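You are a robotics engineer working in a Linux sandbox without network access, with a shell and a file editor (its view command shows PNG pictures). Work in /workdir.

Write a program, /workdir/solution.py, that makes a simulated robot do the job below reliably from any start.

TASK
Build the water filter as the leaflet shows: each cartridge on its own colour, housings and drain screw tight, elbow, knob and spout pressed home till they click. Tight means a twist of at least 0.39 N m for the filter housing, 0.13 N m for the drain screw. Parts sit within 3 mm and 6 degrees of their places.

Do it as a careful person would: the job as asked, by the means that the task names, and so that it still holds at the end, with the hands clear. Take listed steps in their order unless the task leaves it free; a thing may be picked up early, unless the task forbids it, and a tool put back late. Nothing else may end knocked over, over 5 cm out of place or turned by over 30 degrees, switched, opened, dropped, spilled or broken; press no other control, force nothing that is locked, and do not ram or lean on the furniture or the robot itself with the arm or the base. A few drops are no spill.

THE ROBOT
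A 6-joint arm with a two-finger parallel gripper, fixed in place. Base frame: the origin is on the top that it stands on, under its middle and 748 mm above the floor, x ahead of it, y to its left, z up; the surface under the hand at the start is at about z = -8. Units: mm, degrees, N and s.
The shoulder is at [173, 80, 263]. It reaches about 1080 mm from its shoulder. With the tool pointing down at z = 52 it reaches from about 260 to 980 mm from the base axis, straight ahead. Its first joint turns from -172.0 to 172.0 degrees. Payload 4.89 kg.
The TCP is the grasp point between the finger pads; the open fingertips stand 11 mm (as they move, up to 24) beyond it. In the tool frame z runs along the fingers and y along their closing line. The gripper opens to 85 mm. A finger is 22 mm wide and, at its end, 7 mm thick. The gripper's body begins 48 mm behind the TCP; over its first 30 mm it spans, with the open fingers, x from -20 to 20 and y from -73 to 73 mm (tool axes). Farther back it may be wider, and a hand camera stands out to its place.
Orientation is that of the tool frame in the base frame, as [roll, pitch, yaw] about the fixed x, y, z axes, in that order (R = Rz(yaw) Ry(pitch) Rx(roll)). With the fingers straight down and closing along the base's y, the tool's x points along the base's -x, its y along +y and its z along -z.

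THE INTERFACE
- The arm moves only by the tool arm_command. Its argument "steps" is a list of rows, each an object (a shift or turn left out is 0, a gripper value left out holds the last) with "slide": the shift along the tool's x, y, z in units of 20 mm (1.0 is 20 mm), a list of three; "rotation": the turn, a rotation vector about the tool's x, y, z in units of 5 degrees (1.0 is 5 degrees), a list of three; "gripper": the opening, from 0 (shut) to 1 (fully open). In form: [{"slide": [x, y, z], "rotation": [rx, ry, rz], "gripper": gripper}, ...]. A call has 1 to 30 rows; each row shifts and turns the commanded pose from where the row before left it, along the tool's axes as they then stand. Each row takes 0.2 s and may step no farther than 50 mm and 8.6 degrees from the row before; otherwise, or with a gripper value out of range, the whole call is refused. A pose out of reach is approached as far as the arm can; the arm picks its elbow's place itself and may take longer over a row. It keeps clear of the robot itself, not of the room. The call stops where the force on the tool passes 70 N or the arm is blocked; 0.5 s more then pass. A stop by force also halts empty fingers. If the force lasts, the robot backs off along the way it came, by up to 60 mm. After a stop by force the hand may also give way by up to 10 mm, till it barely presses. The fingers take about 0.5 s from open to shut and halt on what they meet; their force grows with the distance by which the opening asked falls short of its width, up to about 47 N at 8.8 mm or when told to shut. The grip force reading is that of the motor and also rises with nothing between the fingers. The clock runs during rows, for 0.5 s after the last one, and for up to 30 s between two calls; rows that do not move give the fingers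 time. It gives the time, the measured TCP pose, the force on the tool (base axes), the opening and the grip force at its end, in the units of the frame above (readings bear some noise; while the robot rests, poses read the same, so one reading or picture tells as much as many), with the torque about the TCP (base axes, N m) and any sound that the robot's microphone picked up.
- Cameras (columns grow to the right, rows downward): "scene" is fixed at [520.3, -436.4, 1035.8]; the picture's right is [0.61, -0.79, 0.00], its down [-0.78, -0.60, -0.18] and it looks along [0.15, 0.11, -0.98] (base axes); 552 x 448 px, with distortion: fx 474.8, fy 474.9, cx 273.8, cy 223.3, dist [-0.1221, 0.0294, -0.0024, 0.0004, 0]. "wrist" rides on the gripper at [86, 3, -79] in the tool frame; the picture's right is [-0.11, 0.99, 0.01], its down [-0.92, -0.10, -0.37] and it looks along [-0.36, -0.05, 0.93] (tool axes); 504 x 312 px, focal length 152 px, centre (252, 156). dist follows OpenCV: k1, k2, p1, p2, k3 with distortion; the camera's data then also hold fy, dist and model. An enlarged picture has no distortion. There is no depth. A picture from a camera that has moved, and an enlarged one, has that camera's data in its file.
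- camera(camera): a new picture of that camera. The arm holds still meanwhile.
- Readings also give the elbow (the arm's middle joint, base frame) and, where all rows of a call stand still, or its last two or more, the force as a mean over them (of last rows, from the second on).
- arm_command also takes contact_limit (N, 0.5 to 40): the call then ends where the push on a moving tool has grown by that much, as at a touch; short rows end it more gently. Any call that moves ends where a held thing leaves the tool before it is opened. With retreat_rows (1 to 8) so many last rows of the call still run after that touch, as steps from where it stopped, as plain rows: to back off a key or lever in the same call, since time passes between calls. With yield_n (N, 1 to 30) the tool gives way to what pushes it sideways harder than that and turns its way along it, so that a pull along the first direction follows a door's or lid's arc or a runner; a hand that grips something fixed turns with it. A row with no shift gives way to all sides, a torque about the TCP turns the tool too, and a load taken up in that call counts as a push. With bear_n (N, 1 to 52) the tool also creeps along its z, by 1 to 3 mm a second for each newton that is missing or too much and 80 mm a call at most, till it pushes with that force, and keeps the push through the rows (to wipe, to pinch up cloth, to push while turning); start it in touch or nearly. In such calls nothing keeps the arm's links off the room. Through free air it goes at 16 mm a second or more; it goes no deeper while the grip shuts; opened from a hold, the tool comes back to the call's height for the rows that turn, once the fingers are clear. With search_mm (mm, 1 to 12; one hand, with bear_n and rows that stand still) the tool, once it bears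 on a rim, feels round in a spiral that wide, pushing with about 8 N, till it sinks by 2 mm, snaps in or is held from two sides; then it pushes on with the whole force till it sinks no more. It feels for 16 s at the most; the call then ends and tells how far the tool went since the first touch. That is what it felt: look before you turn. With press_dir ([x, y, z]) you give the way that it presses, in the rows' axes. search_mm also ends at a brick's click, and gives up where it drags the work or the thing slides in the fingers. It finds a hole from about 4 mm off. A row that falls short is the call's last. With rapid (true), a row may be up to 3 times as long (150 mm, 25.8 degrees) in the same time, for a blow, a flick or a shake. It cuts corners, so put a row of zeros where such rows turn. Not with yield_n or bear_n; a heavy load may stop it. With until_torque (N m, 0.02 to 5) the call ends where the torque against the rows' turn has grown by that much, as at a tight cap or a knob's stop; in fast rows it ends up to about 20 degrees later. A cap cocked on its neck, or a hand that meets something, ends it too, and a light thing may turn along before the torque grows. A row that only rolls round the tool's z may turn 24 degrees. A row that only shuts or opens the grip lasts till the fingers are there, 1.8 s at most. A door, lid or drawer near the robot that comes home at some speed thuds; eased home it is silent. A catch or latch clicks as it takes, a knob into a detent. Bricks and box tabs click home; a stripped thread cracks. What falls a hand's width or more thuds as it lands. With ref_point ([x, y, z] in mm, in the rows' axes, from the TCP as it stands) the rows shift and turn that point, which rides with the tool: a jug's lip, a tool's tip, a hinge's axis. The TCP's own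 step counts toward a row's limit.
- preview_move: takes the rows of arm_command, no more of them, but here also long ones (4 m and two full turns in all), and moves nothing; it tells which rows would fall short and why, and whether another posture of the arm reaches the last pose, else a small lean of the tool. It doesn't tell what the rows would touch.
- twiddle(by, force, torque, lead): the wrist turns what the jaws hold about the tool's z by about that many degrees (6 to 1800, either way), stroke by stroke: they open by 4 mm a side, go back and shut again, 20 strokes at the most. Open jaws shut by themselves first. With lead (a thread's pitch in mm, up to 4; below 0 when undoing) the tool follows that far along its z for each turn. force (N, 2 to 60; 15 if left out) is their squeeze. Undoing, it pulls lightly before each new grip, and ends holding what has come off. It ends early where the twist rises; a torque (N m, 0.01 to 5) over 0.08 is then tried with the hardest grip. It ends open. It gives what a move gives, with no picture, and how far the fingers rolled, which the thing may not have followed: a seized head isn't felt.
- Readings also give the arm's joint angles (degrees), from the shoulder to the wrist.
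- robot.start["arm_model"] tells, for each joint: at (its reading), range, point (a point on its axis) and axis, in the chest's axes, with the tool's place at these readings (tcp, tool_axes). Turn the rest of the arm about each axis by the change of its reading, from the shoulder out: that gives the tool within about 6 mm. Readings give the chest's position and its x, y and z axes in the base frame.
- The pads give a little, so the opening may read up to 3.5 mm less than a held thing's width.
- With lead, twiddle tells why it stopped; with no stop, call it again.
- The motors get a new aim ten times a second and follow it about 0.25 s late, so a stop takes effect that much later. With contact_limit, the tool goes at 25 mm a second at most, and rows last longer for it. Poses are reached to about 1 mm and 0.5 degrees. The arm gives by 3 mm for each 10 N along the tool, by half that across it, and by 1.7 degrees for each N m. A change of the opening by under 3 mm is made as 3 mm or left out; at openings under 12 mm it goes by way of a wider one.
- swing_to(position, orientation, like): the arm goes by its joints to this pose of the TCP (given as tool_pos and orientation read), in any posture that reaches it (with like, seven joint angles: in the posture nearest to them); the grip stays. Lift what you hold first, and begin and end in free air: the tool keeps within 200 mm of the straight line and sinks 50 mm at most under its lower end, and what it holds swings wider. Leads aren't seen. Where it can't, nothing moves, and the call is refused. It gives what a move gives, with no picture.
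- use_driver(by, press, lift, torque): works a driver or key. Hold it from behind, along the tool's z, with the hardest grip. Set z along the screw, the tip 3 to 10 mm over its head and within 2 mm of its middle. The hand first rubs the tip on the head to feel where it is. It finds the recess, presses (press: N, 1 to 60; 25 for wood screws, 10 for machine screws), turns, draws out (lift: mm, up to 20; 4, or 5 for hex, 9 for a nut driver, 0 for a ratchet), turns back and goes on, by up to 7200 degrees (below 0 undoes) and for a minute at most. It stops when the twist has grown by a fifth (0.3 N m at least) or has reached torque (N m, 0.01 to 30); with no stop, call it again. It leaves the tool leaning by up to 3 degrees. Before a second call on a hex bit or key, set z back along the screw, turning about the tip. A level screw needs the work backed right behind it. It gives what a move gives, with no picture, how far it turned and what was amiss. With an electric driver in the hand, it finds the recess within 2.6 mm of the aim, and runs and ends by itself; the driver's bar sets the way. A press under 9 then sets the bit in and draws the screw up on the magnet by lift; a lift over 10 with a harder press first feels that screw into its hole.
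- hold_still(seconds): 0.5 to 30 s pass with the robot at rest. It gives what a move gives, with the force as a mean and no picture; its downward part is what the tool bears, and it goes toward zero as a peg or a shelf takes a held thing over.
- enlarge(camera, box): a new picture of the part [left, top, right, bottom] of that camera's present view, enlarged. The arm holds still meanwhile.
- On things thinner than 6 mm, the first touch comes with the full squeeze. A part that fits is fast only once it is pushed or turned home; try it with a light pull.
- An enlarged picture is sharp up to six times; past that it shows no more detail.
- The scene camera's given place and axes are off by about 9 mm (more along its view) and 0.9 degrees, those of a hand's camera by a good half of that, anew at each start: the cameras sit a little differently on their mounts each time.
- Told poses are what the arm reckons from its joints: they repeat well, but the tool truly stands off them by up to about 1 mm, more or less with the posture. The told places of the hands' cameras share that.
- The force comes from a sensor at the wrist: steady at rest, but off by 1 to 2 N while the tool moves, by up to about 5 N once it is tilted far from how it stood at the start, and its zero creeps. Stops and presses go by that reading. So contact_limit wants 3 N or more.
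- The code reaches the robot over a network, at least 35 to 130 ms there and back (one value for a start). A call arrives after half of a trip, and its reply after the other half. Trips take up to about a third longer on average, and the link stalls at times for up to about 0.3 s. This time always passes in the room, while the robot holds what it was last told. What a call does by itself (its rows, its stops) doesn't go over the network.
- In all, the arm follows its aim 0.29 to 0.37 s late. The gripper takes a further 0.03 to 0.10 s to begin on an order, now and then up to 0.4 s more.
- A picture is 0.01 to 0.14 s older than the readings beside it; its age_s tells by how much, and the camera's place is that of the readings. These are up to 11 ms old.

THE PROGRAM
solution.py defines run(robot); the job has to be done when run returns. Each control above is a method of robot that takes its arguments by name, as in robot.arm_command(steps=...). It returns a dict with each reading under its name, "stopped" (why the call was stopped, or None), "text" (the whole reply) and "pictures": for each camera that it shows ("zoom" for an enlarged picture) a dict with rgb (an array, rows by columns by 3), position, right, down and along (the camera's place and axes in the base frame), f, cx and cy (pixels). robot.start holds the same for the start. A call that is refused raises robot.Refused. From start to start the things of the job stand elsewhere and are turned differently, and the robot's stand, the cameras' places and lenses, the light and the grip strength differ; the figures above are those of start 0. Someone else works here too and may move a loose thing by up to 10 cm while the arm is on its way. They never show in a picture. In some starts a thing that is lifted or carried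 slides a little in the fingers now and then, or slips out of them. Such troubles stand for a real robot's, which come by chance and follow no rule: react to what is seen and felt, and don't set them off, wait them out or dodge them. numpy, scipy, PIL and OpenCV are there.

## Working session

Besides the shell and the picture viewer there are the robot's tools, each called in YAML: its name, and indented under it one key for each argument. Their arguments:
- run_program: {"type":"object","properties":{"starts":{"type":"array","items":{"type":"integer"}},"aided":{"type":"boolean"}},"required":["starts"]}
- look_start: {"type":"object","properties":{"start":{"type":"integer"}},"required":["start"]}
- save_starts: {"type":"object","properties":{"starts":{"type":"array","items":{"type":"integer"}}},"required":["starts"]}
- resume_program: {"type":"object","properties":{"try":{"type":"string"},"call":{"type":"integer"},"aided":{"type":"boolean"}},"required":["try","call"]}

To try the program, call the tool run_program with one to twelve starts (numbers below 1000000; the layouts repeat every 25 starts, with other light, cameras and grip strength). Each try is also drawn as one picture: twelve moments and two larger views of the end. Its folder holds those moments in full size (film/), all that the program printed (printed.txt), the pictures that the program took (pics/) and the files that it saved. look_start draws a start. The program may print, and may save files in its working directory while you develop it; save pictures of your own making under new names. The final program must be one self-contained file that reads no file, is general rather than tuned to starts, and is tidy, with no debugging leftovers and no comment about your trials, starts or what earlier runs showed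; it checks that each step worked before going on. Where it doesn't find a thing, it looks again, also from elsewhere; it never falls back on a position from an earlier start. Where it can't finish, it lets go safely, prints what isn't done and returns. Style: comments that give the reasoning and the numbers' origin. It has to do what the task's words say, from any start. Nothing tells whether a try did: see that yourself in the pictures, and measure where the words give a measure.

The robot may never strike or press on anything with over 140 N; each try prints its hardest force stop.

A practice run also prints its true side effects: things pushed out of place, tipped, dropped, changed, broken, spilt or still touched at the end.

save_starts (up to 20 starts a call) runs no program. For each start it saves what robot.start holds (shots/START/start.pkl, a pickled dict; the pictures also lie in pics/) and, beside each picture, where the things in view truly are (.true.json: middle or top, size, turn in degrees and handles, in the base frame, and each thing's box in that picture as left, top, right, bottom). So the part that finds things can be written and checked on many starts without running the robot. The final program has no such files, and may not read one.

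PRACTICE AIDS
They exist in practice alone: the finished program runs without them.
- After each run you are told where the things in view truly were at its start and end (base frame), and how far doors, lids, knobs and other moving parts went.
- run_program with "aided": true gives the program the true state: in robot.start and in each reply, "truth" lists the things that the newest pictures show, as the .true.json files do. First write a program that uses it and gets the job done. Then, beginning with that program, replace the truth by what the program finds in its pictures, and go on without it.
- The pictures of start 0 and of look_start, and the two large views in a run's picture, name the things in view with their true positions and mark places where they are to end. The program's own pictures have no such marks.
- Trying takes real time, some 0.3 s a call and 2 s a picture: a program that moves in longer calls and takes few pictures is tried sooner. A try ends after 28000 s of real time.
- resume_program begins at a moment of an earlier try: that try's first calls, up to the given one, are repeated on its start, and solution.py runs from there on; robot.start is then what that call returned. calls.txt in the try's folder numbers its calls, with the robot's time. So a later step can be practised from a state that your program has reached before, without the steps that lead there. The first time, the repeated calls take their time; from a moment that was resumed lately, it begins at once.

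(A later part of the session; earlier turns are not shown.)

```bash
cd /workdir && cat runs/066_start306/notes.txt | head -80; cat runs/066_start306/printed.txt
```

```text
34 #74   candidate core tube 0.49 [ 909.  -501.9   53.6] 0.9999997184899708
34 #74   candidate core tube 0.48 [ 868.3 -563.6   53.7] 0.9999998137452859
34 #74   candidate core tube 0.41 [ 949.7 -440.6   53.6] 0.9999999557260267
34 #74   candidate spout 0.51 [ 983.2 -350.5   73.9] 0.9975255696956045
34 #74   candidate seal ring 0.85 [ 717.5 -372.6    8.9] 0.999999701722814
34 #74   candidate seal ring 0.83 [ 636.5 -327.2    8.9] 0.999999382541576
34 #74   candidate seal ring 0.83 [ 554.  -276.4    8.9] 0.9999997576260451
34 #74   candidate orange cartridge 0.90 [558.6  30.6  41.6] 0.9999960082058172
34 #74   candidate black cartridge 0.86 [661.7 108.6  41.6] 0.99999206563241
34 #74   candidate white cartridge 0.76 [ 539.1 -382.8   41.6] 0.9999757131490826
34 #74   candidate housing 0.62 [ 380.1 -101.5   23.9] 0.001203640305191105
34 #74   candidate housing 0.58 [500.1 -63.7  23.8] 0.004678376097841132
34 #74   candidate housing 0.53 [737.9 -48.   23.8] 0.001914970908851659
34 #74   candidate knob 0.46 [ 769.9 -451.2    8. ] -5.695731831530456e-05
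34 #74   candidate drain screw 0.69 [ 456.2 -273.2    6.8] 0.9999999312122377
34 #74   candidate elbow 0.47 [ 824.7 -158.8    1.7] -1.2219638351419458e-05
34 #74 PART 0 seal ring 76.0
34 #74   plan az 150 tilt 0 -> az 150 tilt 0 cost 6 12 [ 748.4 -210.4   44.4]
68 #77   match seal ring 1 0.94 [-0.   0.4  0.2] 0.1 TRUE[-0.5 -1.2 -1.1] tilt 0
77 #81   gripped 5.7 6.1 [-0.6  0.4  1. ] 65.4
77 #82   match seal ring 1 0.93 [0.  0.6 0.1] 0.4 TRUE[-0.5 -0.7 -0.2] tilt 1
78 #83   weight 0.6 0.02
82 #86   in hand 0.86 0.71 aside 1.0 [-0.1  0.1  0.8] [-0.9 -2.7 -0.1] TRUE[ 0.  -0.4 -0.6] tilt 0 TRUE[-0.1 -0.4  0.2] tilt 0
82 #87   base 0.86 [ 0.2 -0.4  0. ] 0.02 [ 659.5 -181.4   -6.3]
82 #88   guide 0.82 [-0.2  0.2  0. ]
85 #91   over [-0.5  0.4  2.2] 0.5
87 #92   down [ 0.   0.1 -1.7] [-0.1  0.3  0.8] stopped in row 4: the force on the tool 
89 #95   match seal ring 1 0.89 [-0.  1. -0.] 0.2 TRUE[ 0.1 -1.  -1.2] tilt 0
100 #98   match seal ring 1 0.92 [ 0.1 -0.2  0.1] 0.2 TRUE[ 0.5 -1.  -1.3] tilt 0
112 #101   match seal ring 1 0.92 [-0.  -0.1 -0. ] 0.1 TRUE[ 0.5 -0.9 -1.2] tilt 0
123 #104   match seal ring 1 0.90 [ 0. -0. -0.] 0.1 TRUE[ 0.5 -0.9 -1.2] tilt 0
135 #107   match seal ring 1 0.93 [-0. -0. -0.] 0.0 TRUE[ 0.5 -0.9 -1.2] tilt 0
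146 #110   match seal ring 1 0.91 [ 0.4 -0.7 -0.1] 0.2 TRUE[ 0.1 -1.1 -1.1] tilt 1
158 #113   match seal ring 1 0.92 [-0.1 -0.  -0.1] 0.2 TRUE[ 0.1 -1.1 -1. ] tilt 1
169 #116   match seal ring 1 0.92 [-0.1 -0.  -0.1] 0.2 TRUE[ 0.2 -1.1 -0.9] tilt 1
180 #119   match seal ring 1 0.90 [-0.1 -0.  -0.1] 0.2 TRUE[ 0.3 -1.1 -0.8] tilt 1
192 #122   match seal ring 1 0.91 [-0.1 -0.  -0.2] 0.4 TRUE[ 0.4 -1.1 -0.6] tilt 2
204 #125   match seal ring 1 0.90 [-0.   0.  -0.1] 0.1 TRUE[ 0.4 -1.1 -0.6] tilt 2
215 #128   match seal ring 1 0.89 [-0. -0. -0.] 0.1 TRUE[ 0.4 -1.1 -0.5] tilt 2
226 #131   match seal ring 1 0.90 [-0.1  0.  -0. ] 0.2 TRUE[ 0.5 -1.1 -0.5] tilt 2
238 #134   match seal ring 1 0.44 [-1.  -0.4 -1.2] 1.6 TRUE[  0.5   0.2 -13.3] tilt 14
240 #136     tried 0.71 0.85 [-1.7  1.3  8.4] 13.686799055858911 True
240 #136   propped 0.71 0.85 [-1.7  1.3  8.4]
240 #136   match seal ring 1 0.85 [ 0.2  0.5 11.2] 13.7 TRUE[-0.6 -0.9 -0.9] tilt 14
240 #137   base 0.86 [ 0.4  0.6 -0. ] 0.15 [ 659.7 -180.7   -6.3]
245 #143     tried 0.84 0.85 [ 0.  -0.   0.1] 12.897840474051755 True
245 #143   match seal ring 2 0.84 [-0.1 -0.4 11.2] 12.7 TRUE[-0.8 -0.8 -1. ] tilt 14
245 #143   sits [ 0.2 -0.4 -8.1] lean 12.7 yaw 0.0
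245 #143   sits [ 0.2 -0.4 -8.1] lean 12.7 yaw 0.0
245 #143   proud 11.2
248 #146   base 0.88 [-0.2  0.1 -0. ] 0.00 [ 659.5 -180.6   -6.3]
255 #150   tamped [-0.3  0.5 14.1] [-0.5  1.6  2.6]
259 #154     tried 0.72 0.84 [-1.4  1.   7.1] 12.814940873096669 True
259 #154   propped 0.72 0.84 [-1.4  1.   7.1]
259 #154   match seal ring 1 0.84 [-0.1 -0.3 10.9] 12.8 TRUE[-0.6 -0.9 -0.7] tilt 13
259 #155   base 0.78 [ 0.3 -0.1  0. ] 0.00 [ 659.8 -180.7   -6.3]
263 #161     tried 0.70 0.82 [ 0.7 -0.3  3. ] 12.14666719445422 True
263 #161   propped 0.70 0.82 [ 0.7 -0.3  3. ]
263 #161   match seal ring 2 0.82 [-0.2 -0.2 11.1] 12.1 TRUE[-0.7 -1.  -0.9] tilt 13
263 #161   sits [-0.1 -0.3 -8.2] lean 12.1 yaw 0.0
263 #161   sits [-0.1 -0.3 -8.2] lean 12.1 yaw 0.0
263 #161   proud 11.1
266 #164   base 0.85 [-0.1  0.2 -0. ] 0.01 [ 659.6 -180.5   -6.3]
273 #168   tamped [-0.2  0.3 14.8] [-0.1  1.1  2.7]
277 #172     tried 0.71 0.82 [-1.3  1.1  6.8] 11.310195508744043 True
277 #172   propped 0.71 0.82 [-1.3  1.1  6.8]
277 #172   match seal ring 1 0.82 [-0.2 -0.3  9.5] 11.3 TRUE[-0.6 -1.   0.8] tilt 13
277 #173   base 0.77 [-0.2  0.1 -0. ] 0.01 [ 659.4 -180.4   -6.3]
281 #179     tried 0.69 0.77 [ 0.9 -0.2  3.7] 11.093404692015636 True
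281 #179   propped 0.69 0.77 [ 0.9 -0.2  3.7]
281 #179   match seal ring 2 0.77 [ 0.1 -0.5 10.9] 11.1 TRUE[-0.7 -0.9 -0.7] tilt 13
281 #179   sits [ 0.4 -0.3 -8.4] lean 11.1 yaw 0.0
281 #179   sits [ 0.4 -0.3 -8.4] lean 11.1 yaw 0.0
281 #179   proud 10.9
283 #182   base 0.87 [ 0.2 -0.  -0. ] 0.02 [ 659.6 -180.5   -6.3]
290 #186   tamped [ 1.   0.1 14.9] [-0.8  0.1  3.1]
294 #190     tried 0.70 0.84 [-1.4  1.3  7.5] 12.765972417209493 True
294 #190   propped 0.70 0.84 [-1.4  1.3  7.5]
294 #190   match seal ring 1 0.84 [-0.6 -0.4 11. ] 12.8 TRUE[-0.2 -1.  -0.7] tilt 13
294 #191   base 0.80 [-0.1 -0.2  0. ] 0.01 [ 659.5 -180.7   -6.3]
seal ring: the jaws missed it
Not fitted: core tube, core tube, core tube, spout, orange cartridge, black cartridge, whi
```

```bash
cd /workdir && grep -n "def shed" -A48 src/*.py | cut -d: -f2- | cut -c1-170 | sed 's/^src[^ ]*py-//' ; grep -n "def clinging" -A40 src/*.py | sed 's/^src[^ ]*py[-:]//'
```

```text
206:    def shed(self, ring, stroke):
207-        """See that the ring has left the jaws, each of which has just opened by that stroke.
208-
209-        The pinch may have wedged it on the inner pad's corners, so firmly that wiping it off would
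210-        push the base away. It creeps off them in a minute or two, and is kept over its place till then.
211-        """
212-        arm, hold = self.arm, self.bench.hold
213-        stroke = stroke * np.sign(hold.p[1]) * EY
214-        # From this high, a ring that has come along is told from one that has stayed.
215-        arm.shift(8 * UP)
216-        over, hold = arm.aim @ Pose(-stroke), hold.shifted(stroke)

218-            hold = self.clinging(ring, hold)

220-                break
221-            arm.follow([over])
222-            arm.wait(10)
223-

225-        """Make one move with the part, into its seat or aside."""
226-        note('  plan az %.0f tilt %.0f -> az %.0f tilt %.0f cost %.0f %.0f' % (heading(move.grasp.tool.y) + 90, np.degrees(np.arcsin(move.grasp.tool.x[2]
227-        self.take_hold(part, move.grasp)

229-            # It leans in its hole; drawn out askew, it would wedge there and take the rack along.
230-            self.arm.unloaded()
231-            self.carry(part.pose.turned(swing_onto(part.pose.z, UP)))

233-            self.withdraw(part)

235-            self.lift(LIFT)


238-                self.insert(part, move.goal)

240-                self.set_down(move.goal)
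241-        self.let_go(part, self.arm.opening + RELEASE)
242-

244-        """Push a part out of a spot where the jaws can't get round it."""
245-        arm = self.arm
246-        tool, push = self.planner.nudge(part)
247-        self.reach_for(part, tool, 0)
248-        start = arm.pose
249-        arm.shift(push, contact_limit=5)
250-        # The tips come down some 7 mm short of it.
251-        part.pose = part.pose.shifted(max(dist(arm.pose.p, start.p) - 7, 0) * unit(push))
252-        arm.shift(-5 * unit(push))
253-        self.let_go(part, 0)
254-
229:    def clinging(self, ring, hold):
230-        """The ring's pose in the tool frame, if it is seen about at that one; else None."""
231-        left_at, ring.pose = ring.pose, self.arm.pose @ hold
232-        seen = self.glance(ring, (1, 1, 1, 2, 2, 1), CERTAIN) and self.arm.pose.inverse() @ ring.pose
233-        ring.pose = left_at
234-        return seen if seen and dist(seen.p, hold.p) < 3.5 else None
235-
236-    def sight_hold(self):
237-        """See whether the held part has slid in the jaws, and allow for it."""
238-        arm, bench = self.arm, self.bench
239-        pose, shape = arm.pose @ bench.hold, bench.held.shape
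240-        pads = arm.pose @ Pose((tip_length(arm.opening) - GRIP_DEPTH) * UP)
241-        shot = self.camera.look(pose @ shape.skin, 15)
242-        stayed = fit(shape, pose, [shot], np.full(6, 0.3), 1.5, frame=pads)[1]
243-        slid, share = fit(shape, pose, [shot], SLIPPED, 5.0, frame=pads)
244-        if stayed < LIKELY:
245-            shot = self.camera.look(pose @ shape.skin, 20 + shape.reach, 0.6)
246-            poses = [pose.turned(turn(angle * pads.y), pads.p) for angle in np.arange(-45, 45, 120 / shape.reach)]
247-            shifts = ground_grid((0, 0), 18, 0, 1.5)[:, [0, 2, 1]] @ pads.R.T
248-            slid, share = max((slid, share), seek(shape, poses, shifts, [shot], SLIPPED, frame=pads), key=share_of)
249-        # One view tells little along its sight lines, so only a shift across them counts.
250-        before, after = pose @ shape.skin, slid @ shape.skin
251-        aside = np.linalg.norm(np.cross(after - before, unit(before - shot.eye)), axis=1).max()
252-        note('  in hand %.2f %.2f aside %.1f' % (stayed, share, aside), arm.pose.R.T @ (slid @ shape.middle - pose @ shape.middle), turn_vector(arm.pose.R.T @ slid.R @ pose.R.T @ arm.pose.R), _true(bench.held, pose), _true(bench.held, slid))  # DEV
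253-        if aside > 1.2 and share > max(stayed + 0.05, 0.3):
254-            bench.hold = arm.pose.inverse() @ slid
255-        self.keep_track()
256-
257-
```

```bash
cd /workdir && sed -n 80,170p runs/066_start306/notes.txt; sed -n 165,235p src/h_*.py
```

```text
294 #191   base 0.80 [-0.1 -0.2  0. ] 0.01 [ 659.5 -180.7   -6.3]
298 #197     tried 0.68 0.83 [ 0.7 -0.3  2.6] 11.075011018767405 True
298 #197   propped 0.68 0.83 [ 0.7 -0.3  2.6]
298 #197   match seal ring 2 0.83 [-0.1 -0.1 10.8] 11.1 TRUE[-0.6 -1.1 -0.5] tilt 13
298 #197   sits [-0.  -0.2 -8.6] lean 11.1 yaw 0.0
298 #198   base 0.86 [-0.2 -0.2 -0. ] 0.22 [ 659.4 -180.9   -6.3]
298 #198   sits [ 0.1 -0.3 -8.6] lean 11.1 yaw 0.0
298 #198   plan az 149 tilt -40 -> az 150 tilt -39 cost 45 49 [ 748.7 -209.6   44.4]
315 #201   match seal ring 1 0.70 [ 0.4 -1.1  0.1] 0.3 TRUE[-1.  -0.  -0.6] tilt 13
323 #205   gripped 4.1 6.1 [-1.8  1.1  4.9] 63.6
323 #206   match seal ring 1 0.35 [-1.8  0.5  0.1] 2.1 TRUE[ 6.  -5.1  0.3] tilt 14
325 #207 PRINT seal ring: the jaws missed it
329 #211     tried 0.24 0.40 [  4.4  -3.3 -10.1] 40.01962213972855 False
329 #211   match seal ring 1 0.24 [-0.3  0.2  2.2] 0.4 TRUE[-1.4 -3.5  9.1] tilt 14
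329 #212   base 0.89 [-0.2 -0.9 -0. ] 0.84 [ 659.2 -181.7   -6.3]
334 #218     tried 0.87 0.86 [ 0.  -0.   0.1] 13.320093613525993 True
334 #218   match seal ring 2 0.87 [-0.4 -0.4 11.9] 13.2 TRUE[-0.6 -0.8 -0.7] tilt 14
334 #218   sits [-0.1 -0.5 -7.4] lean 13.2 yaw 0.0
334 #219   base 0.86 [-0.4 -0.1 -0. ] 0.09 [ 658.8 -181.8   -6.3]
334 #219   sits [ 0.2 -0.4 -7.4] lean 13.2 yaw 0.0
334 #219   plan az 164 tilt 0 -> az 165 tilt -0 cost 10 14 [ 747.7 -211.8   44.4]
339 #222   match seal ring 1 0.86 [-0.4  0.2 -0. ] 0.2 TRUE[-0.3 -1.  -0.7] tilt 14
347 #227   gripped 6.5 6.1 [-0.1  1.6  3.4] 66.2
347 #228   match seal ring 1 0.86 [-0.1 -0.  -0.1] 0.5 TRUE[-0.2 -1.  -1.6] tilt 14
348 #229   weight 1.2 0.06
352 #233   in hand 0.89 0.92 aside 0.5 [0.1 0.1 0.4] [0.1 0.2 0. ] TRUE[ 0.  -1.2 -1. ] tilt 0 TRUE[ 0.2 -1.3 -0.7] tilt 0
352 #234   base 0.86 [-0.2 -0.1 -0. ] 0.07 [ 658.6 -181.9   -6.3]
352 #235   guide 0.80 [-0.4  0.1  0. ]
354 #238   over [-0.3 -0.   1.4] 1.0
356 #239   down [ 0.  0. -2.] [0.1 1.1 1.4] stopped in row 3: the force on the tool 
358 #242   match seal ring 1 0.16 [-0.3  0.5 -0.2] 0.9 TRUE[  1.7   4.  -27.2] tilt 0
360 #244     tried 0.85 0.88 [-0.1  0.2  0.3] 0.977726167123267 True
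360 #244   match seal ring 1 0.85 [-0.3  0.7  0.1] 2.7 TRUE[ 0.2 -0.9 -0.8] tilt 0
360 #245   base 0.88 [ 0.4 -0.2 -0. ] 0.02 [ 658.5 -182.    -6.3]
364 #251     tried 0.83 0.85 [ 0.  -0.   0.1] 2.259454448335257 True
364 #251   match seal ring 2 0.83 [-0.3  1.   0.8] 1.8 TRUE[-0.1 -0.9 -1.5] tilt 0
364 #251   sits [ -0.8   0.6 -18.5] lean 1.8 yaw 0.0
364 #251   sits [ -0.8   0.6 -18.5] lean 1.8 yaw 0.0
364 #251   proud 0.8
364 #251 PART 1 seal ring 0.0
364 #251   plan az 150 tilt 0 -> az 150 tilt 0 cost 8 14 [ 675.  -159.4   44.4]
371 #254   match seal ring 1 0.97 [-0.1 -0.1  0.2] 0.1 TRUE[-0.5 -0.3 -1. ] tilt 0
380 #258   gripped 5.9 6.1 [0.1 0.7 1.4] 65.8
380 #259   match seal ring 1 0.94 [0.1 0.9 0.1] 0.2 TRUE[-0.6 -1.1 -1.1] tilt 0
381 #260   weight 0.5 0.05
385 #263   in hand 0.85 0.81 aside 0.4 [ 0.1  0.  -0.6] [0.1 0.3 0. ] TRUE[ 0.1 -0.6 -0.1] tilt 0 TRUE[ 0.1 -0.6 -0.7] tilt 0
385 #264   base 0.79 [0.4 0.1 0. ] 0.02 [ 659.  -181.9   -6.3]
385 #265   guide 0.83 [-0.1  0.1  0. ]
388 #268   over [0.1 0.7 2.1] 0.9
390 #269   down [ 0.   0.8 -1.3] [-0.3  0.3  1.4] stopped in row 4: the force on the tool 
392 #272   match seal ring 1 0.26 [-0.3  0.3  0.1] 0.9 TRUE[ -4.8  -7.  -26.6] tilt 0
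394 #274     tried 0.92 0.85 [ 0.2 -0.   1.4] 18.967539990339066 False
394 #274   match seal ring 1 0.92 [-0.6 -0.5  0.4] 2.3 TRUE[-0.7 -1.3 -1.2] tilt 0
394 #274   sits [ -0.2  -0.8 -18.9] lean 2.3 yaw 0.0
394 #274   sits [ -0.2  -0.8 -18.9] lean 2.3 yaw 0.0
394 #274   proud 0.4
394 #274 PART 2 seal ring -76.0
394 #274   plan az 150 tilt 0 -> az 165 tilt 0 cost 8 14 [ 602.9 -106.6   44.4]
399 #277   match seal ring 1 0.98 [ 0.2 -0.   0.2] 0.1 TRUE[-0.3 -0.6 -1. ] tilt 0
407 #281   gripped 5.9 6.1 [0.1 0.6 0.9] 66.5
407 #282   match seal ring 1 0.95 [-0.2  0.1  0. ] 0.2 TRUE[-0.1 -0.7 -1. ] tilt 0
409 #283   weight 0.4 0.01
413 #286   in hand 0.93 0.93 aside 0.4 [-0.1  0.2 -0.3] [-0. -0. -0.] TRUE[ 0.2 -0.5 -0.9] tilt 0 TRUE[ 0.1 -0.7 -1.3] tilt 0
413 #287   base 0.67 [ 0.1 -0.3  0. ] 0.00 [ 659.  -182.1   -6.3]
413 #288   guide 0.68 [-0.3  0.2  0. ]
415 #291   over [0.3 0.2 2.5] 1.2
417 #292   down [ 0.4  0.2 -1.4] [0.4 0.5 1.4] stopped in row 4: the force on the tool 
419 #295   match seal ring 1 0.23 [-0.4 -0.3 -0.5] 1.4 TRUE[  0.7   4.5 -26. ] tilt 0
421 #297     tried 0.88 0.74 [ 0.1 -0.   2.5] 36.06389187976138 False
421 #297   match seal ring 1 0.88 [-0.3  1.  -0.3] 2.5 TRUE[-0.4 -1.3 -0.5] tilt 0
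421 #297   sits [ -0.8   0.6 -19.6] lean 2.5 yaw 0.0
421 #297   sits [ -0.8   0.6 -19.6] lean 2.5 yaw 0.0
421 #297   proud -0.3
424 #299 PRINT Not fitted: core tube, core tube, core tube, spout, orange cartridge, black cartridge, white cartridge, housing, housing, housing, knob, drain screw, elbow
424 #299 FINAL filter base [ 0.  0. 21.] turn 0 tilt 0
424 #299 FINAL seal ring [-76.5  23.1  28.6] turn -144 tilt 0
424 #299 FINAL seal ring [75.4 23.3 28.6] turn -163 tilt 0
424 #299 FINAL seal ring [ 0.5 22.4 28.6] turn -180 tilt 0
424 #299 FINAL filter housing [-13.3 130.9  25.2] turn 164 tilt 90
424 #299 FINAL filter base [ 0.  0. 21.] turn 0 tilt 0
424 #299 FINAL seal ring [-76.5  23.1  28.6] turn -144 tilt 0
424 #299 FINAL seal ring [75.4 23.3 28.6] turn -163 tilt 0
424 #299 FINAL seal ring [ 0.5 22.4 28.6] turn -180 tilt 0
424 #299 FINAL filter housing [-13.3 130.9  25.2] turn 164 tilt 90
424 #299 END cpu 83
                yield from showing(self.views(part, near, 330, 1.1, 3), near)
        yield from showing(overviews or self.overviews(), bench.places(bench.centre, BENCH_RADIUS))

    def find(self, part, overviews=()):
        """Look closely at lead after lead till one is certain. Gives the best pose, None if none is likely."""
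        bench, last, best = self.bench, part.pose, (None, LIKELY)
        bench.unsure = part.solids() if last else []
        if part.at is not None:
            bench.unsure += part.solids(bench.seat(part, part.kind.rest))
        try:
            for part.pose in self.leads(part, overviews):
                best = max(best, self.inspect(part), key=share_of)
                # Any round thing lends a ring much of its outline.
                if share_of(best) > CERTAIN + 0.15 * (part.kind is RING):
                    break
                bench.unsure += part.solids(best[0]) if best[0] else []
        finally:
            bench.unsure, part.pose = [], best[0] or last
        return best[0]

    def sight_base(self):
        """Measure the base anew from where the hand is. False if it had to be sought from elsewhere."""
        bench = self.bench
        shape = bench.assembly()
        solids = [solid for part in bench.parts if part.pose and not part.seated for solid in part.solids()]
        shot = self.camera.look(bench.base @ shape.skin, 15, 0.9)
        pose, share = fit(shape, bench.base, [shot], FLAT, 5.0, solids)
        if share < 0.55:
            # Turned a little, it still has some of its lines in place.
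            poses = [bench.base.turned(turn(UP * yaw)) for yaw in np.arange(-9, 10, 1.5)]
            rival = seek(shape, poses, ground_grid((0, 0), 14, 0, 2), [shot], FLAT, solids)
            # Seen end on, it fits nearly as well a few degrees off, so it counts as moved only on clear grounds.
            if share <= 0.33 or share_of(rival) > share + 0.1:
                pose, share = rival
        note('  base %.2f' % share, pose.p - bench.base.p, '%.2f' % pose.angle_to(bench.base), pose.p)  # DEV
        if share > 0.33:
            bench.move_base(pose)
            return True
        for radius, sweep in ((130, 30), (200, 180)):
            places = ground_grid(bench.base.p, radius + 100, bench.table + 50, 40)
            shots = self.views(None, places, 2 * radius + 120, 1.1)
            poses = [bench.base.turned(turn(UP * yaw)) for yaw in np.arange(-sweep, sweep, 2.5)]
            pose, share = seek(shape, poses, ground_grid((0, 0), radius, 0), shots, FLAT)
            note('  base sought %.2f' % share, pose.p - bench.base.p, '%.2f' % pose.angle_to(bench.base), pose.p)  # DEV
            if share > 0.33:
                bench.move_base(pose)
                return False
        raise Trouble('the base is nowhere to be seen')

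    def sight_seat(self, part):
        """The same, and most closely where the part is to go."""
        bench = self.bench
        if not self.sight_base():
            return False
        seat = bench.seat(part, 0)
        guide = Shape(PORT_RODS if part.kind.entry == PORT_TOP else BOSS_RODS, bench.scale)
        shot = self.camera.look(seat @ guide.skin, 8, 0.3)
        solids = [solid for solid in bench.solids() if solid.distance(seat @ guide.skin).max() > 2]
        pose, share = fit(guide, seat, [shot], (0.7, 0.7, 0.01, 0.01, 0.01, 0.01), 2.0, solids)
        note('  guide %.2f' % share, pose.p - seat.p)  # DEV
        if share > 0.3:
            bench.move_base(bench.base.shifted(pose.p - seat.p))
        return True

    def clinging(self, ring, hold):
        """The ring's pose in the tool frame, if it is seen about at that one; else None."""
        left_at, ring.pose = ring.pose, self.arm.pose @ hold
        seen = self.glance(ring, (1, 1, 1, 2, 2, 1), CERTAIN) and self.arm.pose.inverse() @ ring.pose
        ring.pose = left_at
        return seen if seen and dist(seen.p, hold.p) < 3.5 else None
```

```bash
cd /workdir && ls src; wc -l src/*
```

```text
a_geometry.py
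b_arm.py
c_parts.py
d_vision.py
e_search.py
f_bench.py
g_plan.py
h_scout.py
i_job.py
   267 src/a_geometry.py
   230 src/b_arm.py
   100 src/c_parts.py
   388 src/d_vision.py
   222 src/e_search.py
   195 src/f_bench.py
   384 src/g_plan.py
   257 src/h_scout.py
   566 src/i_job.py
  2609 total
```

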